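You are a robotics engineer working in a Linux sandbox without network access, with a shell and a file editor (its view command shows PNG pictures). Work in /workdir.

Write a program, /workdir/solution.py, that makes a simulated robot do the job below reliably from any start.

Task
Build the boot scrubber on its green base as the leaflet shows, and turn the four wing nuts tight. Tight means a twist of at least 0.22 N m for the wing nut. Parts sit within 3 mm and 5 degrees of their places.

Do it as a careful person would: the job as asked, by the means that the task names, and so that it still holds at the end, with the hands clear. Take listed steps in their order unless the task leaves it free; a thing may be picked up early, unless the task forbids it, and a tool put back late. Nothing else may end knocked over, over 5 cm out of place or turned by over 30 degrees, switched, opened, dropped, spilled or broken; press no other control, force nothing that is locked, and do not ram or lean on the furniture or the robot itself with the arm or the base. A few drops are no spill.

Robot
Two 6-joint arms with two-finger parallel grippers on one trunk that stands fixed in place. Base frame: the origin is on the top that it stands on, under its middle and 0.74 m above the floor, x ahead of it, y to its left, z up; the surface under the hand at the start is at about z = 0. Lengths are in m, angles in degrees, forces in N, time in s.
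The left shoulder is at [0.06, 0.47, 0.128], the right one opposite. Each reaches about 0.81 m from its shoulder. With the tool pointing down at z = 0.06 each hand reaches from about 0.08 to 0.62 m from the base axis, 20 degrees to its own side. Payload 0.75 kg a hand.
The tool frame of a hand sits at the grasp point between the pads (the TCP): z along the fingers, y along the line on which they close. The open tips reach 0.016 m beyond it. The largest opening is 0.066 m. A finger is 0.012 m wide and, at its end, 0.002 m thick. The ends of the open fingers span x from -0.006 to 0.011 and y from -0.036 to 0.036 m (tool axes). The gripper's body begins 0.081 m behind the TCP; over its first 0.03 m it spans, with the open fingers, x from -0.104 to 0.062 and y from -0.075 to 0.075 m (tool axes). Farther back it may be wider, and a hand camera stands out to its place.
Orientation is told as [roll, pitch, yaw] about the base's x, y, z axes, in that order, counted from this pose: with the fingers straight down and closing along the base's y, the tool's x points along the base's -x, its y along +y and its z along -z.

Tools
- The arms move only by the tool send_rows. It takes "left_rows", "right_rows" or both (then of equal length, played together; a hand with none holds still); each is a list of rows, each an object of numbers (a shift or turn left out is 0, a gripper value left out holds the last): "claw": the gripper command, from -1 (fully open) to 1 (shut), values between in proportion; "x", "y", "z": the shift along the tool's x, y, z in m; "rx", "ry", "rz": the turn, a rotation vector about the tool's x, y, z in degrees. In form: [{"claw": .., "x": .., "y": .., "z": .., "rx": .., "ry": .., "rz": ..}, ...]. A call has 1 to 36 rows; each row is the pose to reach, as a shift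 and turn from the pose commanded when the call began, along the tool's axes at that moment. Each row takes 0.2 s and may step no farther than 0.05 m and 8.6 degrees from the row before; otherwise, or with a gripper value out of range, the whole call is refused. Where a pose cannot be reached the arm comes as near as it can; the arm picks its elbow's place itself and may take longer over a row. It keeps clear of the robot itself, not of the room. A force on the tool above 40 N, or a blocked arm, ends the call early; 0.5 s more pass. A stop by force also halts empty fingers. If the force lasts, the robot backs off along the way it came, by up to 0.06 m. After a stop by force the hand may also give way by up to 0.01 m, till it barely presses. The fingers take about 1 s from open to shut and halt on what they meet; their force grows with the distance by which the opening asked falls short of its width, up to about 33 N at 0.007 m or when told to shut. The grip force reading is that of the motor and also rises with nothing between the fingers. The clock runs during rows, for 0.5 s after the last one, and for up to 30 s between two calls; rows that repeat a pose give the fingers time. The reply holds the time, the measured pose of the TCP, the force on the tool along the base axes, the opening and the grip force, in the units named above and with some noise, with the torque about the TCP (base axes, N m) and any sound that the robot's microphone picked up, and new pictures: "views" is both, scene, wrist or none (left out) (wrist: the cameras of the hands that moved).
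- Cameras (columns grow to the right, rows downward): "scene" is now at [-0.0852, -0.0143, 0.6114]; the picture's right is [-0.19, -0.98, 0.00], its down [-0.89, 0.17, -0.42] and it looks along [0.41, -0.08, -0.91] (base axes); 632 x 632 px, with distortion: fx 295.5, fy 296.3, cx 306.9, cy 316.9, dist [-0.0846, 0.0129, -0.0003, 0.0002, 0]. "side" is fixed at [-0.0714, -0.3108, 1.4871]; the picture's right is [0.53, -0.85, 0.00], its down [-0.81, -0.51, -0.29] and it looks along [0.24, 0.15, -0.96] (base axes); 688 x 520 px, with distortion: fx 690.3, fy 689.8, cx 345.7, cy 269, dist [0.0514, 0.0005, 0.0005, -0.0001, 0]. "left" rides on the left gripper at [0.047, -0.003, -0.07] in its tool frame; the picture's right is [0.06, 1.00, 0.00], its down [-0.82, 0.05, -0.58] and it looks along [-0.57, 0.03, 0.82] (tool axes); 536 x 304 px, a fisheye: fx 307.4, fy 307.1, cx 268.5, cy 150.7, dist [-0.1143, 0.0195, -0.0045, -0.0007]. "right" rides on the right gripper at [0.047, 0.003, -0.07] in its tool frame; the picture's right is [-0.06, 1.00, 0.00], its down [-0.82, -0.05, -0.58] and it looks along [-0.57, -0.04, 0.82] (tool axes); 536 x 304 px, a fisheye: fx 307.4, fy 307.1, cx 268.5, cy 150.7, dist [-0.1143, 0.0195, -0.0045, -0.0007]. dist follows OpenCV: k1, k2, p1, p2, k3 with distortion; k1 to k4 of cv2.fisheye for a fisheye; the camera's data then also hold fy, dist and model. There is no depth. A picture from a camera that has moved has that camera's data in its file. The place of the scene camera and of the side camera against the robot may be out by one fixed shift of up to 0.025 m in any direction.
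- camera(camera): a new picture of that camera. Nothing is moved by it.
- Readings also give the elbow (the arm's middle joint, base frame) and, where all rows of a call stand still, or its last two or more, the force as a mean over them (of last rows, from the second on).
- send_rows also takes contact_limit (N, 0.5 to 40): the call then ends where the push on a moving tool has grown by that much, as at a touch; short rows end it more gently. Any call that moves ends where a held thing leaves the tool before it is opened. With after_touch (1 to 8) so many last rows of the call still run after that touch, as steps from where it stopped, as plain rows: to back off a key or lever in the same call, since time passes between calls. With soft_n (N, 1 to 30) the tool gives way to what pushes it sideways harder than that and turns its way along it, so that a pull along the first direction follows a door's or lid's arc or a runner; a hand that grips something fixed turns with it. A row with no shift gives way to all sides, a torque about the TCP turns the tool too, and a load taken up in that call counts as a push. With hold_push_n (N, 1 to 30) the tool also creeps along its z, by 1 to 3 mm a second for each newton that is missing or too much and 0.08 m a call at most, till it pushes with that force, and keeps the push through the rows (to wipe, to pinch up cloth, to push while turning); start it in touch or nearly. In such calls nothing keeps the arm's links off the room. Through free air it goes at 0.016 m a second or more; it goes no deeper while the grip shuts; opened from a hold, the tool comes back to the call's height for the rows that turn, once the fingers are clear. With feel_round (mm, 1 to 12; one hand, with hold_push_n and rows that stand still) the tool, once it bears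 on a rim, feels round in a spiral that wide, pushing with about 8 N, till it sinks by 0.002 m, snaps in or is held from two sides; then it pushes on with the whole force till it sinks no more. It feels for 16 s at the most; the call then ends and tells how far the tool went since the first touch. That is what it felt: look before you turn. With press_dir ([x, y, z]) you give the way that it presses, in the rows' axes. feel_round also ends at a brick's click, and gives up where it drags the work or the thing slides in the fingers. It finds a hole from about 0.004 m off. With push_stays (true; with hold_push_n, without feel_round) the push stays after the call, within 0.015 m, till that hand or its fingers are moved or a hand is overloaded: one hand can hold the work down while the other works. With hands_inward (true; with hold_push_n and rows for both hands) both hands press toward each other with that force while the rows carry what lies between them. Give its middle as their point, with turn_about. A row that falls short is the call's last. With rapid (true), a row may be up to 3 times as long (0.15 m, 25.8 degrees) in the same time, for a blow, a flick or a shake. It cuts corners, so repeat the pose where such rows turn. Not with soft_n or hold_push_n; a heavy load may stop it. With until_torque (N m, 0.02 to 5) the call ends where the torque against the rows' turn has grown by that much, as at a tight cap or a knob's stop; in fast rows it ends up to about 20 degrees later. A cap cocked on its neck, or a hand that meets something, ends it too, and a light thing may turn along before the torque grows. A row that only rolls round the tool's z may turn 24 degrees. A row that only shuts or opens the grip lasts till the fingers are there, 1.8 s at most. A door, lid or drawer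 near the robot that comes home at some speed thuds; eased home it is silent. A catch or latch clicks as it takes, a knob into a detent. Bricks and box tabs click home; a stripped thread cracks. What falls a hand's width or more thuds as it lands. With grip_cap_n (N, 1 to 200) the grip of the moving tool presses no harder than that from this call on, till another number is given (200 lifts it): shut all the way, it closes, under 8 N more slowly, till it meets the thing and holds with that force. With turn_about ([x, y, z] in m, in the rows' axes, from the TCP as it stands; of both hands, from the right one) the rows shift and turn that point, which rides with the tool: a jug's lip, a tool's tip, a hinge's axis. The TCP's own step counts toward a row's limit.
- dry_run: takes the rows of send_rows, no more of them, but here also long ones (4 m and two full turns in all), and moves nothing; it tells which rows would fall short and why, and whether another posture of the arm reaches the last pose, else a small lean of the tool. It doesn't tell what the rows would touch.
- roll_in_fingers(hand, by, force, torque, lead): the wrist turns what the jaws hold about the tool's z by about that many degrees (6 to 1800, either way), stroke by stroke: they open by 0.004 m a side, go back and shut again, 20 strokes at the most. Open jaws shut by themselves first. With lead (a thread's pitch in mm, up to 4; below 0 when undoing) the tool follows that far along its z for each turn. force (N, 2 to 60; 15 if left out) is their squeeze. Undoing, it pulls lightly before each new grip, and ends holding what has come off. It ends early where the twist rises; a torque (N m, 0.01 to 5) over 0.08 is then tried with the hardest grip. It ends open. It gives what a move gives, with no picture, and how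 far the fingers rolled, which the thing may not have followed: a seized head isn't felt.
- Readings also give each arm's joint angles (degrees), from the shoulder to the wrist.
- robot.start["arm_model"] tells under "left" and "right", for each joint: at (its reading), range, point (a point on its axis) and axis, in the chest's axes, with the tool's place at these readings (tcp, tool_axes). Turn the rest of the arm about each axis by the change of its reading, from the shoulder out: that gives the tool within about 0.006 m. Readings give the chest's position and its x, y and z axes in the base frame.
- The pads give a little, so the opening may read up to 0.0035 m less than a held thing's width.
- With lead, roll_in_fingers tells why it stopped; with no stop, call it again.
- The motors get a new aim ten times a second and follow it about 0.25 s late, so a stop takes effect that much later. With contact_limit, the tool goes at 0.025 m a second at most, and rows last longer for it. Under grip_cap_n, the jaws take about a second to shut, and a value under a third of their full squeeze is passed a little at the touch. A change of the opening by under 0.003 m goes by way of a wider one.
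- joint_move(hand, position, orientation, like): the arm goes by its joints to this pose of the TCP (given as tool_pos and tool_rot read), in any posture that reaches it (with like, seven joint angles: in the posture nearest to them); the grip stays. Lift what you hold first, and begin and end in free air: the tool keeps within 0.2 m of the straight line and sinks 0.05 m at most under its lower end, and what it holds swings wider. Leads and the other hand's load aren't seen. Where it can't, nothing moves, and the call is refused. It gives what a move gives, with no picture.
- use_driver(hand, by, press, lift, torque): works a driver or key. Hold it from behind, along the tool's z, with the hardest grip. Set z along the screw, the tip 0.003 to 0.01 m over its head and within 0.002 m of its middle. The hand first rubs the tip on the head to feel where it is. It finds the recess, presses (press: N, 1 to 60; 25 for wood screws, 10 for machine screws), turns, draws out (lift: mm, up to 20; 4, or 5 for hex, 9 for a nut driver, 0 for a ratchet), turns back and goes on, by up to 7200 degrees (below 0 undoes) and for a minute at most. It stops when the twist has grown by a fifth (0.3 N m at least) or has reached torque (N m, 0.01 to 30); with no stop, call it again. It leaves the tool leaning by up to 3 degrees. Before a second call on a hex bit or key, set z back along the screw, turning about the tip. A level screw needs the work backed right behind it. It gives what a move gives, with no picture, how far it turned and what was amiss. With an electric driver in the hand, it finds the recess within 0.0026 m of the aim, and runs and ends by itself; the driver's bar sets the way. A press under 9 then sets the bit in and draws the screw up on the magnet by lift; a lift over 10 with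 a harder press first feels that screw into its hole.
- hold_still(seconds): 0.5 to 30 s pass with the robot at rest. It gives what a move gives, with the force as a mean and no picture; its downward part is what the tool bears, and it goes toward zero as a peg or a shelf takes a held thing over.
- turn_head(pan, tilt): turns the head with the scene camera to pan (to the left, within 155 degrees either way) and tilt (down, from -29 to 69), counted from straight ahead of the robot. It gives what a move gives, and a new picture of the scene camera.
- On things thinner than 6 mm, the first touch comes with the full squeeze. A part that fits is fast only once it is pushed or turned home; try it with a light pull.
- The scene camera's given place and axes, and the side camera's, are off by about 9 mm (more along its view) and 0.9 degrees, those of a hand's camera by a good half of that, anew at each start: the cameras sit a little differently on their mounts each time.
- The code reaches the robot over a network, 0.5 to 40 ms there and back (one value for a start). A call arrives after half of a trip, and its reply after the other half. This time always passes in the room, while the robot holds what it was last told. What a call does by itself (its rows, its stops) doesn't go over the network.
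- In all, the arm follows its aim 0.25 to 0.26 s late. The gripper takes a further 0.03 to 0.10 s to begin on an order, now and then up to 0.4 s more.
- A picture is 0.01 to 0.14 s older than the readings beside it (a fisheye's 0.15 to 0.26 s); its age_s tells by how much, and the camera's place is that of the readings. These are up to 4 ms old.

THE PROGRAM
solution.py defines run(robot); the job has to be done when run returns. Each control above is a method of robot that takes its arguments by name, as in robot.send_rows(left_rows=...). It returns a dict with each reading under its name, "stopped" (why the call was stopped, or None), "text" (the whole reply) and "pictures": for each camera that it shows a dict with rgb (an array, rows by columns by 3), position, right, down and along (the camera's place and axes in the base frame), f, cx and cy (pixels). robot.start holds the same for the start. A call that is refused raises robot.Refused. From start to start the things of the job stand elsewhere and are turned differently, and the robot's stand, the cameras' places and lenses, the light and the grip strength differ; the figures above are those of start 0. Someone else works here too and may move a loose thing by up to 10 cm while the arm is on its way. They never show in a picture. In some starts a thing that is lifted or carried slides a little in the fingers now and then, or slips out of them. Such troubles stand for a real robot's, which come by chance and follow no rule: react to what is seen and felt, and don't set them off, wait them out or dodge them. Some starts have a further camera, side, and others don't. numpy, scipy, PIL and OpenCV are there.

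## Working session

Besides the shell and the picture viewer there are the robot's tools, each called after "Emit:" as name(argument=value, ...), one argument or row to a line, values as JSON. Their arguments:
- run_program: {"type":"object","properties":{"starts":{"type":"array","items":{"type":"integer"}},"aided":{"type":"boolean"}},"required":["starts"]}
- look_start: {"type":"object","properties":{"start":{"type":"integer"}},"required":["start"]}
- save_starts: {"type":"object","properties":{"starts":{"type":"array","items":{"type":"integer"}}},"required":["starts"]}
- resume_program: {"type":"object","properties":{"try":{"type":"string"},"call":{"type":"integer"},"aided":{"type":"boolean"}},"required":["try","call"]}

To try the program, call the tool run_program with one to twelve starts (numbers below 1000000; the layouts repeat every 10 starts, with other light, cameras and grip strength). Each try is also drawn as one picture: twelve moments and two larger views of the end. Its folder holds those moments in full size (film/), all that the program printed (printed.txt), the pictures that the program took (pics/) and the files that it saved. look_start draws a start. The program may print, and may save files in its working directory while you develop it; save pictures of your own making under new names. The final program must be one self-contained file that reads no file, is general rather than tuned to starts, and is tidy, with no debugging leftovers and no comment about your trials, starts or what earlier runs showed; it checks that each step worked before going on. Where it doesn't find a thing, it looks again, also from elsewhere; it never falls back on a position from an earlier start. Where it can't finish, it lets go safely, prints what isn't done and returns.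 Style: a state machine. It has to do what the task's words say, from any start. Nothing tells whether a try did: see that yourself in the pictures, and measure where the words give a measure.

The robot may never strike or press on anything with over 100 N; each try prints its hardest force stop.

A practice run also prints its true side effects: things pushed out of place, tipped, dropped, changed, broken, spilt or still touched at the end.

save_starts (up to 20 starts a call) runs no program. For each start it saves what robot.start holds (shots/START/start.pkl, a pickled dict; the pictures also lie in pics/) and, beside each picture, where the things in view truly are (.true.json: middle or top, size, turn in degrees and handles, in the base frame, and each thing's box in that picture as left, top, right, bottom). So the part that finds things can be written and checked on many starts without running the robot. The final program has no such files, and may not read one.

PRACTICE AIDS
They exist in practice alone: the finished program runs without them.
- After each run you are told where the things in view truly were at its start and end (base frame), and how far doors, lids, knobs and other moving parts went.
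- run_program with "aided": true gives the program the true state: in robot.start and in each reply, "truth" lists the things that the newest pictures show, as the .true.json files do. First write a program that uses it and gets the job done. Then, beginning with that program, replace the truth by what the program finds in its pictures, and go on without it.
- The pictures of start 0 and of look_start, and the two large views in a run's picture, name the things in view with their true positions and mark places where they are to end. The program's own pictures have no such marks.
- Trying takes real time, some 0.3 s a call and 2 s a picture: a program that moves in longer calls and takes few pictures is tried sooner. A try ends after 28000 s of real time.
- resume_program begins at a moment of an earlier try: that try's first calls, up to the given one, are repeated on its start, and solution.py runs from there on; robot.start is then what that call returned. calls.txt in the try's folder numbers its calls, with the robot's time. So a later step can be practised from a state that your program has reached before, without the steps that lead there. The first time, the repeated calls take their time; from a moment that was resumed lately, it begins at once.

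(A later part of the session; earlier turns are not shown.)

```bash
cd /workdir; cat src/i_bench.py src/j_cell.py
```

```text
# ---------------------------------------------------------------- what is known of the bench

ROOM = [Body([box((-100, 900), (-900, 900), (-23, -3), TABLE, False),
              box((765, 800), (-900, 900), (0, 700), CLUTTER, False)], pose()), Body(POLE, pose())]


class Bench:
    def __init__(self):
        self.base, self.leaflet, self.racks, self.parts, self.ruled_out = None, [], [], [], []
        self.head_shift, self.head_turn = np.zeros(3), np.eye(3)
        self.unexplained = np.zeros((0, 3))

    def bodies(self, without=None):
        return ([self.base] * (self.base is not None) + self.leaflet + self.racks
                + [part for part in self.parts if part is not without])

    def seated(self):
        return [part for part in self.parts if part.seat is not None]

    def loose(self, kind):
        return [part for part in self.parts if part.kind is kind and part.seat is None]

    def free_seats(self, kind):
        taken = [part.seat for part in self.parts if part.kind is kind]
        return [seat for seat in range(len(kind.seats)) if seat not in taken]

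    def seat_frame(self, kind, seat):
        return self.base.frame @ kind.seats[seat]

    def find_base(self, view):
        """Finds the base in a picture whose camera is not yet known well. True if it is there."""
        score, frame = Ground([view]).best(BASE_PATTERN, FEET)
        if score < 0.5:
            return False
        base = Body(BASE, flat_pose(*frame[:3, 3], wrap(yaw_of(frame), np.pi)))
        support = fit([(view, base, [base])], [Belief([base], 0.02, np.array([2, 2, 5]) * DEG)], (8, 5, 3, 2))
        if share(support) < 0.4:
            return False
        self.base = Body(BASE, flat_pose(*base.frame[:2, 3], FEET, yaw_of(base.frame)))
        view.frame = self.base.frame @ inverse(base.frame) @ view.frame
        return True

    def learn_head(self, view):
        self.head_shift, self.head_turn = view.eye - view.given[:3, 3], view.given[:3, :3].T @ view.frame[:3, :3]

    def place_head(self, view):
        """Finds the pose of the head's camera. Returns the support that the base gives to it."""
        view.frame = pose(view.given[:3, 3] + self.head_shift, view.given[:3, :3] @ self.head_turn)
        built = [self.base] + self.seated()
        return fit([(view, self.base, built)], [Belief([view], 4 * MM, 0.4 * DEG)], (4, 3, 2))

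    def track_base(self, view, reach, step):
        """Looks for the base within reach of its place, and moves it there with all that is on it."""
        built, start = [self.base] + self.seated(), self.base.frame
        search_pose([(view, self.base, built)], start, (reach, reach, 0, 0, 0, reach / 0.2), (step,) * 5 + (step / 0.12,))
        for part in built[1:]:
            part.frame = self.base.frame @ inverse(start) @ part.frame
        belief = Belief(built, (step, step, 1e-5), (1e-4, 1e-4, step / 0.12))
        return share(fit([(view, self.base, built)], [belief], (4, 3, 2)))

    def find_leaflet(self, views):
        score, frame = Ground(views).best(LEAFLET_PATTERN, yaws=np.arange(-44, 45, 2) * DEG)
        if score > 0.5:
            self.leaflet = [Body(LEAFLET, frame)]
            fit([(view, *self.leaflet, self.leaflet) for view in views],
                [Belief(self.leaflet, (0.015, 0.015, 1e-4), np.array([0.1, 1, 4]) * DEG)], (8, 5, 3))

    def rule_out(self, part):
        """Forgets a part that is not where it was thought to be."""
        self.parts.remove(part)
        self.ruled_out.append(part)

    def take_stock(self, views, whole_table=True):
        """Finds the loose parts. Wide pictures replace what was known of them, near ones add to it."""
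        former = [part for part in self.parts if part.seat is None and whole_table]
        self.parts = [part for part in self.parts if part not in former]
        ground = Ground(views)
        ground.explain(self.leaflet + ROOM[1:], 4)
        if whole_table:
            ground.crop_to_table()
        ground.explain([self.base] + self.parts)
        for kind in SEARCH_ORDER:
            wanted = len(self.free_seats(kind))
            while 0 < wanted and len(self.loose(kind)) < wanted + 2 * (kind is NUT):
                score, frame = max((ground.best(kind.pattern, level) for level in {0, kind.level}),
                                   key=lambda match: match[0])
                if score < kind.least_score:
                    break
                part = Part(kind, frame)
                ground.explain([part])
                if not part.is_among(self.ruled_out, 0.015):
                    self.parts.append(part)
            for part in former:
                if part.kind is kind and len(self.loose(kind)) < wanted and not part.is_among(self.parts, 0.03):
                    self.parts.append(part)
        self.racks = self.racks or [Body(RACK, flat_pose(*part.frame[:2, 3], STRIP.level, yaw_of(part.frame)))
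                                    for part in self.loose(STRIP) if len(self.loose(STRIP)) == 2]
        if whole_table:
            strange = ~np.isin(ground.layer(4 * MM), (TABLE, CLUTTER, PAPER)).reshape(ground.shape)
            cells = ground.cells[ndimage.binary_opening(strange, np.ones((3, 3))).ravel()]
            self.unexplained = np.c_[cells, np.zeros(len(cells))]

    def still_there(self, view, part):
        """Checks a part's measured place in a picture from close above it, and refines it."""
        scene, start = self.bodies(), part.frame
        belief = Belief([part], np.array([1, 1, 0.5]) * MM, np.array([0.1, 0.1, 1]) * DEG)
        support = fit([(view, part, scene)], [belief], (8, 5, 3, 2))
        steel = part.kind in (BAR, NUT)
        if (share(support) > 0.3 and norm(gap(part.frame, start)[:3]) < 5 * MM
                and (steel or agreement(view, part, scene) > 0.2)):
            return True
        part.frame = start
        return False

    def pinpoint(self, view, part, radius):
        """Measures a loose part in a hand's picture. False if it is not within the radius of its place."""
        kind, centre = part.kind, part.frame[:3, 3]
        ground = Ground([view], centre, radius + 0.17, 2 * MM)
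        ground.explain([body for body in self.bodies(part) if getattr(body, "kind", kind) is kind], 0)
        reach = radius + norm(kind.pattern.anchor)
        trials, step = [], 0.35 * kind.pattern.yaw_step
        for level in {0, kind.level}:
            score, frame = ground.best(kind.pattern, level, lambda cells: norm(cells - centre[:2]) < reach)
            if score < kind.least_score or norm(frame[:2, 3] - centre[:2]) > radius:
                continue
            for yaw in (0, np.pi) if kind is BAR else (0,):
                trial = Part(kind, frame @ flat_pose(0, 0, 0, yaw))
                sightings = [(view, trial, self.bodies(part) + [trial])]
                search_pose(sightings, trial.frame, (0.012, 0.012, 0, 0, 0, 4 * step * (kind is not SPACER)),
                            (1.2 * MM,) * 5 + (step,))
                belief = Belief([trial], np.array([3, 3, 1]) * MM, np.array([0.3, 0.3, 6]) * DEG)
                trials.append((share(fit(sightings, [belief], (6, 4, 3, 2))), trial))
        support, trial = max(trials, key=lambda pair: pair[0], default=(0, None))
        if support >= 0.3:
            part.frame = trial.frame
        return support >= 0.3

    def free_spots(self):
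        """Places on the table that are clear of all known things, with the room around each."""
        spots = np.array(list(itertools.product(np.arange(0.08, 0.5, 0.02), np.arange(-0.4, 0.41, 0.025), [0.0])))
        room = np.full(len(spots), np.inf)
        for solid, back, wire in Crowd(self.bodies() + ROOM[1:]).pieces:
            room = np.minimum(room, solid.distance(carry(back, spots + Z * max(wire[:, 2].min(), 0))))
        if len(self.unexplained):
            room = np.minimum(room, norm(spots[:, None] - self.unexplained[::3]).min(1))
        return spots[room > 0.035], room[room > 0.035]


# ---------------------------------------------------------------- both arms and the head at the bench

SURVEY_PANS, SURVEY_TILT = (38, 0, -38), 55
SLIP = 10 * DEG


def pointing(position, heading, tilt=0.0):
    """A tool pose whose camera looks toward the heading, with the fingers leaning that way by the tilt."""
    return pose(position, turn(Z * heading) @ turn(-Y * tilt) @ DOWN)


def backed_off(tool, distance=0.055):
    return tool @ pose(-Z * distance)


def whitener(covariance, shift, tilt):
    """Weights for a measured pose, with the least doubt that its covariance does not show."""
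    return np.linalg.inv(np.linalg.cholesky(covariance + np.diag(np.repeat([shift, tilt], 3) ** 2)))


class Cell:
    def __init__(self, robot):
        self.robot, self.bench = robot, Bench()
        self.arms = [Arm(robot, side) for side in SHOULDERS]
        self.held = {}

    def other(self, arm):
        return self.arms[arm is self.arms[0]]

    def moving_bodies(self, arm, joints, opening=None):
        bodies = arm.bodies(joints, opening)[3:]
        if arm in self.held:
            part, in_hand = self.held[arm]
            tool = tool_pose(arm.side, joints)
            bodies += [Body(part.solids, tool @ pose(PAD, turn(Y * slip)) @ pose(-PAD) @ in_hand)
                       for slip in (-SLIP, SLIP)]
        return bodies

    def obstacles(self, arm, without=None):
        without = self.held[arm][0] if arm in self.held else without
        return self.bench.bodies(without) + ROOM + arm.bodies()[:1]

    def lift_off(self, arm):
        """Lifts the held part off the table, and away from an arm's foot if it lies close to one."""
        part, in_hand = self.held[arm]
        lifted = raised(backed_off(arm.tool, 0.05), 0.015)
        away = np.concatenate([part.corners() - shoulder for shoulder in SHOULDERS.values()]) * (1, 1, 0)
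        away = away[norm(away).argmin()]
        slanting = pose(unit(away) * 0.035) @ lifted
        if norm(away) < 0.135 and arm.reaches(slanting):
            crowd = Crowd(self.bench.bodies(part))
            if all(crowd.clearance([Body(part.solids, tool @ in_hand), *finger_bodies(tool, arm.opening)]) > 2 * MM
                   for tool in between(arm.tool, slanting, (0.2, 0.4, 0.6, 0.8))):
                lifted = slanting
        return arm.glide(lifted, 0.06)

    def route(self, arm, goal, opening=None):
        """Waypoints to the goal's joints that keep clear of everything, or None."""
        fixed, other = Crowd(self.obstacles(arm)), Crowd(self.other(arm).bodies())

        def room(joints):
            bodies = self.moving_bodies(arm, joints, opening)
            return min(fixed.clearance(bodies, 0.012), other.clearance(bodies, 0.03) - 0.018)

        def clear(start, end):
            fractions = np.linspace(0, 1, int(abs(end - start)[:3].max() / (3 * DEG)
                                              + abs(end - start)[3:].max() / (20 * DEG)) + 3)[1:-1]
            return all(room(start + (end - start) * fraction) >= least for fraction in fractions)

        def lifted(joints, height, reach):
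            tool = tool_pose(arm.side, joints)
            outward = (tool[:3, 3] - SHOULDERS[arm.side]) * (1, 1, 0)
            spot = SHOULDERS[arm.side] * (1, 1, 0) + unit(outward) * min(norm(outward), reach)
            return joints_for(arm.side, pose(spot + Z * max(height, tool[2, 3]), tool[:3, :3]))

        least = min(0.011, room(arm.joints) - MM, max(room(goal) - MM, 2 * MM))
        detours = [[]] + [[lifted(end, height, reach) for end in (arm.joints, goal)]
                          for height, reach in ((0.22, 0.5), (0.27, 0.4), (0.27, 0.28))]
        for detour in detours:
            points = [arm.joints, *detour, goal]
            if not np.isnan(points).any() and room(goal) >= least and all(map(clear, points, points[1:])):
                return points[1:]
        return None

    def travel(self, arm, tool, opening=None):
        goal = joints_for(arm.side, tool)
        if not arm.reaches(tool, 0):
            raise Setback("a pose is out of reach")
        route = self.route(arm, goal, opening)
        if route is None and not self.is_parked(self.other(arm)):
            self.park(self.other(arm))
            route = self.route(arm, goal, opening)
        if route is None:
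            raise Setback("no clear way for the %s arm" % arm.side)
        if arm.swing(route, opening=opening):
            raise Setback("the %s arm was stopped on its way" % arm.side)

    def rest_pose(self, arm, variant=0):
        outward = np.sign(SHOULDERS[arm.side][1])
        heading, reach = ((95, 0.25), (15, 0.22))[variant]
        spot = SHOULDERS[arm.side] * (1, 1, 0) + turn(Z * outward * heading * DEG) @ X * reach
        return pointing(spot + Z * (0.2, 0.27)[variant], outward * heading * DEG)

    def is_parked(self, arm, variant=0):
        return norm(arm.tool[:3, 3] - self.rest_pose(arm, variant)[:3, 3]) < 0.04

    def park(self, arm, variant=0):
        if not self.is_parked(arm, variant):
            route = self.route(arm, joints_for(arm.side, self.rest_pose(arm, variant)))
            if route is None or arm.swing(route):
                raise Setback("the %s arm cannot get out of the way" % arm.side)

    def head_view(self, pan, tilt=SURVEY_TILT):
        view = View(self.robot.turn_head(pan=pan, tilt=tilt)["pictures"]["scene"])
        view.screens = [body for arm in self.arms for body in arm.bodies()]
        return view

    def withdraw(self, arm):
        """Loosens the fingers unless they carry a part, and raises the hand out of whatever it is near."""
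        if arm in self.held and arm.opening < EMPTY:
            del self.held[arm]
            arm.load = 0.0
        if arm not in self.held and arm.opening < WIDE_OPEN - 0.012:
            arm.set_opening(arm.opening + 0.008)
        for _ in range(9):
            if Crowd(self.obstacles(arm)).clearance(self.moving_bodies(arm, arm.joints)) > 0.015:
                break
            ways = (raised(arm.tool, 0.02), backed_off(arm.tool, 0.02), arm.leaned(raised(arm.tool, 0.02)))
            way = next(filter(arm.reaches, ways), None)
            if way is None:
                break
            if arm.glide(way, 0.03, free=False, contact_limit=22) and arm in self.held:
                del self.held[arm]
                arm.load = 0.0
                arm.set_opening(arm.opening + 0.008)

    def survey(self, variant=0):
        """Looks over the whole table with the head."""
        for arm in self.arms:
            self.park(arm, variant)
        views = [self.head_view(pan) for pan in SURVEY_PANS]
        if share(np.concatenate([self.bench.place_head(view) for view in views])) < 0.35:
            self.follow_base(views[1])
            for view in views:
                self.bench.place_head(view)
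        if not self.bench.leaflet:
            self.bench.find_leaflet(views)
        self.bench.take_stock(views)

    def follow_base(self, view):
        """Finds a base that has been moved: roughly with the head, then with a hand's camera."""
        bench = self.bench
        view.frame = pose(view.given[:3, 3] + bench.head_shift, view.given[:3, :3] @ bench.head_turn)
        bench.track_base(view, 0.11, 4 * MM)
        arm = min(self.arms, key=lambda arm: norm(SHOULDERS[arm.side] - bench.base.frame[:3, 3]))
        if not (self.go_and_see(arm, bench.base, bench.bodies(), (0.36, 0.42, 0.48), (48, 62, 76))
                and bench.track_base(arm.look(), 0.012, 1.5 * MM) > 0.4):
            raise Setback("the base is lost")

    def comb_table(self, kinds):
        """Looks over the table, patch by patch, with the hands' cameras till a part of the kinds shows."""
        patches = np.array(list(itertools.product((0.16, 0.36, 0.56), np.arange(-0.6, 0.61, 0.2), [0.0])))
        for patch in patches[np.argsort(norm(patches - self.bench.base.frame[:3, 3] - 0.2 * X))]:
            arm = self.arms[int(patch[1] < 0)]
            crowd = Crowd(self.obstacles(arm))
            tools = [tool for tool in self.viewpoints(arm, patch, (0.3, 0.36), (75, 60, 45), range(-90, 91, 30), 25 * DEG)
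                     if crowd.clearance(self.moving_bodies(arm, joints_for(arm.side, tool), WIDE_OPEN), 0.04) >= 0.04]
            if tools:
                try:
                    self.travel(arm, tools[len(tools) // 6], WIDE_OPEN)
                except Setback:
                    continue
                self.bench.take_stock([arm.look()], whole_table=False)
                if any(map(self.bench.loose, kinds)):
                    return

    def viewpoints(self, arm, target, distances, elevations, headings, sight=27 * DEG):
        """Reachable tool poses whose camera sees the target; headings count from the arm's own."""
        outward = target - SHOULDERS[arm.side]
        for distance, elevation, heading in itertools.product(distances, elevations, headings):
            tool = pointing((0, 0, 0), np.arctan2(outward[1], outward[0]) + heading * DEG,
                            (90 - elevation) * DEG - sight)
            tool[:3, 3] = target - carry(tool, arm.mount[:3, 3] + distance * (turn(-Y * sight) @ Z))
            if arm.reaches(tool, 7 * DEG):
                yield tool

    def go_and_see(self, arm, body, scene, distances, elevations, keep_off=(), then=None, also=np.zeros((0, 3)),
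                   tried=()):
        """Takes the hand's camera to where it sees as much of the body's outline as it can."""
        corners = np.r_[body.corners(), also]
        target = (corners.min(0) + corners.max(0)) / 2
        tools = [tool for sight in (18, 31)
                 for tool in self.viewpoints(arm, target, distances, elevations, range(-120, 121, 24), sight * DEG)]
        promises = []
        for tool in tools + [arm.tool]:
            view = arm.imagine(tool)
            pixels = view.project(corners)
            fresh = all(norm(unit(view.eye - target) - unit(carry(old, arm.mount[:3, 3]) - target)) > 0.35
                        for old in tried)
            if fresh and view.shows(pixels, 14).all():
                delay = arm.effort(tool) + (0 if then is None else arm.effort(tool, joints_for(arm.side, then)))
                promises.append((np.sqrt(norm(np.ptp(pixels, axis=0))) * np.exp(-delay / 30), tool))
        fixed, moving = Crowd(self.obstacles(arm)), Crowd(keep_off)
        merits = []
        for promise, tool in sorted(promises, key=lambda pair: -pair[0]):
            bodies = self.moving_bodies(arm, joints_for(arm.side, tool), WIDE_OPEN)
            if min(moving.clearance(bodies, 0.035) - 0.015, fixed.clearance(bodies, 0.02)) > 0.019:
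                edges = Edges(arm.imagine(tool), body, scene, 8)
                merits.append((promise * (edges.weight.sum() / edges.whole) ** 2, tool))
                if len(merits) >= 16:
                    break
        for _, tool in sorted(merits, key=lambda pair: -pair[0])[:3]:
            if arm.effort(tool) < 0.01 and arm.opening > WIDE_OPEN - 3 * MM:
                return True
            route = self.route(arm, joints_for(arm.side, tool), WIDE_OPEN)
            if route is not None:
                return not arm.swing(route, opening=WIDE_OPEN)
        return False

    def sight_fingers(self, arm):
        """Finds where the hand's camera sits by looking at its own fingertips. True if they were seen."""
        sightings = []
        for opening in (0.008, 0.036, WIDE_OPEN):
            arm.send([arm.aim] * 3, opening)
            view = arm.look()
            view.frame, view.screens = arm.given_mount, []
            tips = finger_bodies(pose(), arm.opening, FINGER_TIPS)
            sightings += [(view, tip, tips) for tip in tips]
        shift = np.median([Edges(*sighting).best_shift(36)[0] for sighting in sightings], 0)
        belief = Belief([view for view, _, _ in sightings[::2]], np.array([4, 4, 8]) * MM, 0.45 * DEG)
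        belief.apply(np.r_[-shift / view.focal * 0.085, np.zeros(4)])
        if share(fit(sightings, [belief], (20, 12, 7, 4, 3, 2, 2))) < 0.35:
            return False
        arm.mount = view.frame
        arm.finger_sighting = view.frame, whitener(belief.covariance, 0.15 * MM, 0.05 * DEG)
        return True

    def sight_base(self, arm):
        """Measures the hand's camera against the base, for the adjustment."""
        base, view = self.bench.base, arm.look()
        if len(arm.base_sightings) < 2:
            yaws = yaw_of(base.frame) + np.arange(-16, 17, 1) * DEG
            score, frame = Ground([view], base.frame[:3, 3], 0.35).best(BASE_PATTERN, FEET, yaws=yaws)
            if score < 0.3:
                return False
            view.frame = base.frame @ inverse(frame) @ view.frame
            view.screens = finger_bodies(view.frame @ inverse(arm.mount), arm.opening)
        belief = Belief([view] + view.screens, 0.03, 5 * DEG)
        support = fit([(view, base, self.bench.bodies())], [belief], (14, 10, 6, 4, 3, 2))
        if share(support) < 0.45:
            return False
        arm.base_sightings.append((arm.reading, inverse(base.frame) @ view.frame,
                                   whitener(belief.covariance, 0.3 * MM, 0.05 * DEG)))
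        return True

    def adjust(self):
        """Finds the joints' offsets, the cameras' mounts and the base's place that suit all sightings."""
        base = self.bench.base
        guess = np.r_[base.frame[:2, 3], FEET, yaw_of(base.frame)]

        def misfit(values):
            terms = [(values[:4] - guess) / (0.03, 0.03, 0.7 * MM, 3 * DEG)]
            for arm, (offsets, shift) in zip(self.arms, values[4:].reshape(2, 2, 6)):
                mount, weights = arm.finger_sighting
                terms += [offsets / (np.repeat([1.5, 4.5], 3) * DEG), weights @ shift]
                for reading, seen, weights in arm.base_sightings:
                    camera = tool_pose(arm.side, reading + offsets) @ mount @ nudged(pose(), shift)
                    terms.append(weights @ gap(inverse(flat_pose(*values[:4]) @ seen) @ camera, pose()))
            return np.concatenate(terms)

        start = np.r_[guess, np.concatenate([np.r_[arm.offsets, np.zeros(6)] for arm in self.arms])]
        best = least_squares(misfit, start, x_scale=MM, max_nfev=6)
        best = least_squares(misfit, best.x, x_scale=MM, max_nfev=6, loss="soft_l1", f_scale=2)
        moved = flat_pose(*best.x[:4]) @ inverse(base.frame)
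        for body in self.bench.bodies():
            body.frame = moved @ body.frame
        for arm, (offsets, shift) in zip(self.arms, best.x[4:].reshape(2, 2, 6)):
            arm.offsets, arm.mount = offsets, arm.finger_sighting[0] @ nudged(pose(), shift)
        return np.sqrt(np.mean(best.fun ** 2))

    def calibrate(self, arm, wanted=5):
        """Looks at the base from postures that differ as much as they can."""
        target, arm.base_sightings = self.bench.base.frame[:3, 3] + Z * 0.04, []
        crowd = Crowd(self.obstacles(arm))
        tools = [tool for tool in self.viewpoints(arm, target, (0.29, 0.35), (48, 62, 76), range(-120, 121, 20))
                 if crowd.clearance(self.moving_bodies(arm, joints_for(arm.side, tool)), 0.05) >= 0.05]
        postures = np.array([joints_for(arm.side, tool) for tool in tools]) * (2, 2, 2, 1, 1, 0.6)
        novelty = -norm(postures - postures.mean(0))
        for attempt in range(min(len(tools), wanted + 4)):
            choice = novelty.argmax()
            distance = norm(postures - postures[choice])
            novelty = np.minimum(novelty, distance) if attempt else distance
            try:
                self.travel(arm, tools[choice])
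            except Setback:
                continue
            if self.sight_base(arm) and len(arm.base_sightings) <= 2:
                self.adjust()
            if len(arm.base_sightings) >= wanted:
                break
        self.park(arm)
        return len(arm.base_sightings) >= 3
```

```bash
cd /workdir; cat src/k_plan.py; cat dev/mk.py dev/dbg.py dev/e10.py dev/ed.py
```

```text
# ---------------------------------------------------------------- choosing the next move

FIRST_TWIST, LAST_TWIST = -140 * DEG, 150 * DEG


class Move:
    """One arm takes a part with a grip to a target pose: a seat on the base, or a spot on the table."""

    def __init__(self, arm, part, grip, target, seat=None, clearing=None, drag=False):
        """`clearing` is a part that this one lies in the way of. A dragged part is not lifted."""
        self.arm, self.part, self.grip, self.target, self.seat = arm, part, grip, target, seat
        self.clearing, self.drag = clearing, drag


def release_opening(grip):
    return grip.width + 4 * MM


class Planner:
    def __init__(self, cell):
        self.cell, self.bench = cell, cell.bench

    def hand_room(self, arm, crowd, tools, opening):
        """The least room that the hand has at the poses; below zero if one is out of reach."""
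        if not all(map(arm.reaches, tools)):
            return -1.0
        return min(crowd.clearance(arm.bodies(joints_for(arm.side, tool), opening)[3:], 8 * MM) for tool in tools)

    def can_take(self, arm, crowd, frame, grip):
        tool = frame @ grip.tool
        return self.hand_room(arm, crowd, [tool, backed_off(tool)], grip.opening) > 2.5 * MM

    def hover_height(self, kind, target):
        """How far over its seat a part is brought before it is lowered."""
        return max(kind.peg, 0.05) + 0.014 + FEET - target[2, 3]

    def seatings(self, arm, kind, grip, crowd):
        """Where the arm can set a part held with the grip: (cost, seat, target), best first."""
        found = []
        for seat, spin in itertools.product(self.bench.free_seats(kind), kind.turns):
            target = self.bench.seat_frame(kind, seat) @ spin
            tools = [raised(target @ grip.tool, height) for height in (0, self.hover_height(kind, target))]
            if kind is NUT:
                tools = [arm.leaned(tool) for tool in tools]
            if arm.reaches(tools[0]) and arm.reaches(raised(tools[1], 0.01 * (kind is not NUT))):
                joints = joints_for(arm.side, tools[1])
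                stretch = max(0, 45 * DEG - joints[2]) / (10 * DEG)
                twist = joints[5] - arm.offsets[5] - (FIRST_TWIST if kind is NUT else 0)
                found.append((stretch + abs(twist) / (90 * DEG), seat, target, tools))
        for cost, seat, target, tools in sorted(found, key=lambda entry: entry[0]):
            room = self.hand_room(arm, crowd, tools, release_opening(grip))
            if room > (3 * MM if kind is SPACER else 0):
                return cost, seat, target
        return None

    def direct_grips(self, kind):
        return [grip for grip in kind.grips if grip.tilt <= (0 if kind is NUT else 17 * DEG)]

    def direct(self, parts, arms):
        """The best move that takes one of the parts straight to a seat, or None."""
        best = (np.inf, None)
        for part, arm in itertools.product(parts, arms):
            crowd = Crowd(self.cell.obstacles(arm, part))
            for grip in self.direct_grips(part.kind):
                tool = part.frame @ grip.tool
                if grip.cost >= best[0] or not arm.reaches(tool):
                    continue
                cost = grip.cost + abs(joints_for(arm.side, tool)[5]) / (150 * DEG)
                if cost < best[0] and self.can_take(arm, crowd, part.frame, grip):
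                    seating = self.seatings(arm, part.kind, grip, crowd)
                    if seating and cost + seating[0] < best[0]:
                        best = cost + seating[0], Move(arm, part, grip, seating[2], seating[1])
        return best[1]

    def spot_for(self, arm, part, grip, onward=True, away_from=None):
        """A pose on the table where the arm can put the part, and from where it can go on to a seat."""
        crowds = {each: Crowd(self.cell.obstacles(each, part)) for each in self.cell.arms}
        things = Crowd(self.bench.bodies(part) + ROOM[1:] + [each.bodies()[0] for each in self.cell.arms])
        takers = [(each, hold) for each in self.cell.arms for hold in self.direct_grips(part.kind)[:12]
                  if onward and self.seatings(each, part.kind, hold, crowds[each])]
        spots, room = self.bench.free_spots()
        stretch = [norm(spots - SHOULDERS[each.side]) for each in {arm, *(each for each, _ in takers[:1])}]
        cost = np.maximum(np.max(stretch, 0), 0.42) + 0.2 * norm(spots - part.frame[:3, 3]) - np.minimum(room, 0.08)
        if away_from is not None:
            cost += norm(spots - away_from.frame[:3, 3]) < 0.2
        for spot in spots[np.argsort(cost)[:70]]:
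            frames = [flat_pose(*spot, yaw) for yaw in np.arange(0, 360, 22.5) * DEG]
            frames = [frame for frame in frames if arm.reaches(frame @ grip.tool, 5 * DEG)]
            for frame in sorted(frames, key=lambda frame: abs(joints_for(arm.side, frame @ grip.tool)[3:] * (1, 0, 1)).sum()):
                if (things.clearance([Body(part.solids, frame)], 0.02) >= 0.018
                        and self.can_take(arm, crowds[arm], frame, grip)
                        and (not onward or any(each.reaches(frame @ hold.tool, 9 * DEG)
                                               and self.can_take(each, crowds[each], frame, hold)
                                               for each, hold in takers))):
                    return frame
        return None

    def relay(self, parts, arms, clearing=None):
        """A move that brings one of the parts to a better place on the table, or None."""
        takes = [(grip.cost + abs(joints_for(arm.side, part.frame @ grip.tool)[5]) / (150 * DEG), arm, part, grip)
                 for part, arm in itertools.product(parts, arms) for grip in part.kind.grips
                 if arm.reaches(part.frame @ grip.tool)]
        crowds = {(arm, part): Crowd(self.cell.obstacles(arm, part)) for part in parts for arm in arms}
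        possible = (take[1:] for take in sorted(takes, key=lambda take: take[0])
                    if self.can_take(take[1], crowds[take[1:3]], take[2].frame, take[3]))
        for arm, part, grip in itertools.islice(possible, 4):
            target = self.spot_for(arm, part, grip, clearing is None, clearing)
            if target is not None:
                return Move(arm, part, grip, target, clearing=clearing)
        return None

    def clear_way(self, parts, arms):
        """A move that takes away a loose part which keeps the hands from one of the parts, or None."""
        for part, other in itertools.product(parts, self.bench.parts):
            if other is not part and other.seat is None and Crowd([other]).clearance([part], 0.06) < 0.06:
                crowds = {arm: Crowd([body for body in self.cell.obstacles(arm, part) if body is not other])
                          for arm in arms}
                if any(arm.reaches(part.frame @ grip.tool) and self.can_take(arm, crowds[arm], part.frame, grip)
                       for arm in arms for grip in part.kind.grips):
                    move = self.relay([other], self.cell.arms, part)
                    if move:
                        return move
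        return None

    def best_move(self, parts, arms, clearing=None):
        if clearing is not None:
            return self.relay(parts, arms, clearing)
        return self.direct(parts, arms) or self.relay(parts, arms) or self.clear_way(parts, arms)


"""mk.py exp.py: builds a stand-alone solution.py from src + dev helpers + the experiment"""
import sys,re,glob
src=''.join(open(f).read() for f in sorted(glob.glob('/workdir/src/[a-z]_*.py')))
extra='''
import pickle,time,os,sys
np.set_printoptions(precision=3,suppress=True,linewidth=170)
R0=np.diag([-1.,1,-1])
def tool(r,side): return pose(r[side+'_tool_pos'],Rotation.from_euler('xyz',r[side+'_tool_rot'],degrees=True).as_matrix()@R0)
'''
for f in sys.argv[1:]:
    t=open(f).read().split("if __name__==")[0]
    extra+=re.sub(r'^from (lib|dbg|kin|t\d+|e\d+) import \*\n','',t,flags=re.M)
open('/workdir/solution.py','w').write(src+(extra if sys.argv[1:] else ''))
from lib import *
SC=np.array([1e3,1e3,1e3,1/DEG,1/DEG,1/DEG])
_log=[None]; CALLS=[0]; NOW=[0.0]; TRUTH={}; _n=[0]
def log(*a):
    if _log[0] is None: _log[0]=open('log.txt','a')
    print('[%d %.0f c%.0f]'%(CALLS[0],NOW[0],time.process_time()),*[np.round(x,2) if isinstance(x,(np.ndarray,float)) else x for x in a],file=_log[0],flush=True)
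class Spy:
    def __init__(s,robot): s._r=robot; s.start=robot.start; s.Refused=robot.Refused; s.last=robot.start
    def __getattr__(s,name):
        f=getattr(s._r,name)
        def g(**k):
            r=f(**k); CALLS[0]+=1; NOW[0]=r.get('time_s',NOW[0]); s.last=r
            if r.get('truth'): TRUTH['now']=r['truth']
            t=r.get('text','')
            if r.get('stopped') or 'out of reach' in t or any(not a.startswith(('left','right','chest','pictures','truth','text','head','time_s','stopped','taken')) for a in r): log('!!',name,(r.get('stopped') or '')[:90],{a:b for a,b in r.items() if not a.startswith(('left','right','chest','pictures','truth','text','head','time_s','stopped'))},[a for a in r if 'reach' in a])
            return r
        return g
def overlay(view,bodies,scene,scale=1.0):
    im=cv2.resize(np.ascontiguousarray(view.rgb[...,::-1]),None,fx=scale,fy=scale,interpolation=cv2.INTER_CUBIC)
    for b in bodies:
        e=Edges(view,b,scene)
        if not len(e.points): continue
        off,tr=e.search(2)
        for p,o,t in zip(e.pixels,off,tr):
            c=(0,255,0) if t>0.25 and abs(o)<0.5 else (0,255,255) if t>0.25 and abs(o)<1 else (0,0,255) if t>0.25 else (255,0,255)
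            q=(p+0.5)*scale-0.5; cv2.circle(im,(int(q[0]*8),int(q[1]*8)),6,c,-1,cv2.LINE_AA,3)
    return im
def snap(tag,ims):
    h=max(i.shape[0] for i in ims); name='d%03d_%d_%s.jpg'%(CALLS[0],_n[0],tag); _n[0]=(_n[0]+1)%10
    cv2.imwrite(name,np.hstack([np.pad(i,((0,h-i.shape[0]),(0,0),(0,0))) for i in ims]),[1,90]); return name
_fit=fit
def fit(sightings,beliefs,reaches=(6,3,2)):
    s=_fit(sightings,beliefs,reaches); tag=sys._getframe(1).f_code.co_name
    if tag not in ('place_head','find_leaflet','sight_fingers'):
        V=list(dict.fromkeys(v for v,_,_ in sightings))
        name=snap(tag,[overlay(v,[b for w,b,_ in sightings if w is v],[c for w,_,c in sightings if w is v][0],1.5) for v in V])
    else: name=tag
    if tag!='place_head': log('   fit',name,' '.join('%.0f/%.0f'%tuple(x) for x in s),*['| '+' '.join('%.1f'%x for x in b.strain()*b.sigma*SC) for b in beliefs])
    return s
def truth_of(part):
    name=part.kind.name.split()[-2:]; c=carry(part.frame,(lambda p:(p.min(0)+p.max(0))/2)(np.concatenate([s.corners for s in part.solids])))
    T=[t for t in TRUTH.get('now',[]) if name[0] in t['name']]
    if not T: return 'no truth'
    t=min(T,key=lambda t:norm(np.array(t['centre'])-c))
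    return 'truth-est %s yaw %.1f'%(((np.array(t['centre'])-c)*1e3).round(1),wrap(t['yaw']*DEG-yaw_of(part.frame),np.pi/2)/DEG)
def save_state(b):
    c=b.cell; B=b.bench
    pickle.dump(dict(arms=[(a.offsets,a.mount,a.trim,a.finger_sighting,a.base_sightings) for a in b.arms],base=B.base.frame,leaf=[l.frame for l in B.leaflet],head=(B.head_shift,B.head_turn),
        parts=[(p.kind.name,p.frame,p.seat) for p in B.parts],racks=[r.frame for r in B.racks],unexplained=B.unexplained,step=None if b.surveyed_for is None else [k.name for k in b.surveyed_for],calls=CALLS[0]),open('state_%d.pkl'%CALLS[0],'wb'))
def load_state(b,path):
    S=pickle.load(open(path,'rb')); B=b.bench; CALLS[0]=S['calls']
    for a,s in zip(b.arms,S['arms']): a.offsets,a.mount,a.trim,a.finger_sighting,a.base_sightings=s; a.lose_aim()
    B.base=Body(BASE,S['base']); B.leaflet=[Body(LEAFLET,f) for f in S['leaf']]; B.head_shift,B.head_turn=S['head']; B.parts=[]
    for n,f,seat in S['parts']:
        p=Part([k for k in SEARCH_ORDER if k.name==n][0],f); p.seat=seat; B.parts.append(p)
    b.surveyed_for=[k for k in SEARCH_ORDER if k.name in S['step']] if isinstance(S['step'],list) else None; b.ready=True
    B.racks=[Body(RACK,f) for f in S.get('racks',[])]; B.unexplained=S.get('unexplained',B.unexplained)
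def wrap_log(cls,name,after):
    f=getattr(cls,name)
    def g(self,*a,**k):
        r=f(self,*a,**k); after(self,r,*a,**k); return r
    g.__name__=name; setattr(cls,name,g)
def _glide(arm,r,tool,*a,**k):
    if VERBOSE: log('     glide',arm.side[0],'z %.1f'%(tool[2,3]*1e3),'err',(gap(arm.tool,tool)*SC).round(1),'F',arm.reply[arm.side+'_wrist_force'],'o %.1f'%(arm.opening*1e3),'STOP' if r else '')
VERBOSE=True
wrap_log(Arm,'glide',_glide)
wrap_log(Cell,'survey',lambda c,r,*a,**k:log('stock',' '.join('%s(%d,%d)'%(p.kind.name[:3],*(p.frame[:2,3]*1e3)) for p in c.bench.parts if p.seat is None)))
wrap_log(Cell,'adjust',lambda c,r:log('adjust',r,c.bench.base.frame[:3,3]*1e3,yaw_of(c.bench.base.frame)/DEG))
wrap_log(Builder,'measure_held',lambda b,r,**k:log('  held %.2f'%r,b.watching,'from target',(gap(b.move.part.frame,b.move.target)*SC).round(1),'in hand',(gap(inverse(b.move.grip.tool@b.cell.held[b.move.arm][1]),pose())*SC).round(1)))
_ag=agreement
def agreement(view,body,scene):
    a=_ag(view,body,scene); log('   agree %.2f'%a,sys._getframe(1).f_code.co_name); return a
MOVES=[]
_send=Arm.send
def send(arm,aims,opening=None,**o):
    before=(NOW[0],arm.aim,arm.reading,arm.aim_known); r=_send(arm,aims,opening,**o)
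    MOVES.append((arm.side,before,np.array(aims,np.float32),NOW[0],arm.reading,arm.load,bool(r),sys._getframe(1).f_locals.get('free',False),sys._getframe(1).f_locals.get('last'),arm.trim.copy(),o)); return r
Arm.send=send
def drive(robot,resume=None,until=None):
    import traceback
    robot=Spy(robot); t=time.time()
    if resume and 'left' not in robot.start.get('pictures',{}) or resume and 'right' not in robot.start['pictures'] or resume and 'left_tool_pos' not in robot.start:
        r=dict(robot._r.hold_still(seconds=0.5)); r['pictures']={s:robot._r.camera(camera=s)['pictures'][s] for s in SHOULDERS}; robot.start=r
    b=Builder(robot); state=b.get_ready
    if resume: load_state(b,resume); b.cell.adjust(); CALLS[0]+=3; state=b.choose
    while state:
        name=state.__name__
        if name=='choose': save_state(b)
        if until and until(b,name): break
        m=b.move; log('==',name,*([m.arm.side,m.part.kind.name,'seat',m.seat,'tilt %.0f'%(m.grip.tilt/DEG),'at',(m.part.frame[:3,3]*1e3).round(),round(yaw_of(m.part.frame)/DEG),'to',(m.target[:2,3]*1e3).round()] if name in('inspect','grasp','draw_near') else []))
        def logged():
            try: return state()
            except Exception as e:
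                log('SETBACK',name,repr(e),'' if isinstance(e,Setback) else traceback.format_exc()); raise
        logged.__name__=name
        try:
            if name in('finish','report'): state=b.advance(state)
            else: state=b.advance(logged)
        except Exception: print('CRASH',traceback.format_exc()[-300:]); break
    print('t %.0f calls %d'%(NOW[0],CALLS[0]))
    log('real %.0f'%(time.time()-t)); pickle.dump(MOVES,open('moves.pkl','wb')); return b
wrap_log(Builder,'twist_torque',lambda b,r:log('    torque',r,'J6 %.1f'%(b.move.arm.reading[5]/DEG),'z %.1f'%((b.move.arm.tool@inverse(b.move.grip.tool)-b.move.target)[2,3]*1e3),'o %.1f'%(b.move.arm.opening*1e3),'F',b.move.arm.reply[b.move.arm.side+'_wrist_force']))
wrap_log(Bench,'still_there',lambda B,r,*a:log('  still_there',r))
wrap_log(Bench,'pinpoint',lambda B,r,v,p,*a:log('  pinpoint',r,(p.frame[:3,3]*1e3).round(1),round(yaw_of(p.frame)/DEG,1)))
wrap_log(Builder,'on_pegs',lambda b,r:log('  on_pegs',r))
wrap_log(Builder,'feel_around',lambda b,r,*a:log('  FEEL',a))
wrap_log(Arm,'set_opening',lambda a,r,o:log('     open',a.side[0],'%.1f -> %.1f'%(o*1e3,r*1e3)))
wrap_log(Cell,'go_and_see',lambda c,r,arm,*a,**k:log('  go_and_see',arm.side[0],r))
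from dbg import *
RESUME=None
def run(robot): drive(robot,RESUME)
def sub(f,*pairs):
    f='/workdir/'+f; s=open(f).read()
    for a,b in zip(pairs[::2],pairs[1::2]):
        assert a in s,(f,a); s=s.replace(a,b)
    open(f,'w').write(s)
def between(f,a,b,new):
    f='/workdir/'+f; s=open(f).read(); i=s.index(a); j=s.index(b,i+1) if b else len(s); open(f,'w').write(s[:i]+new+s[j:])
```

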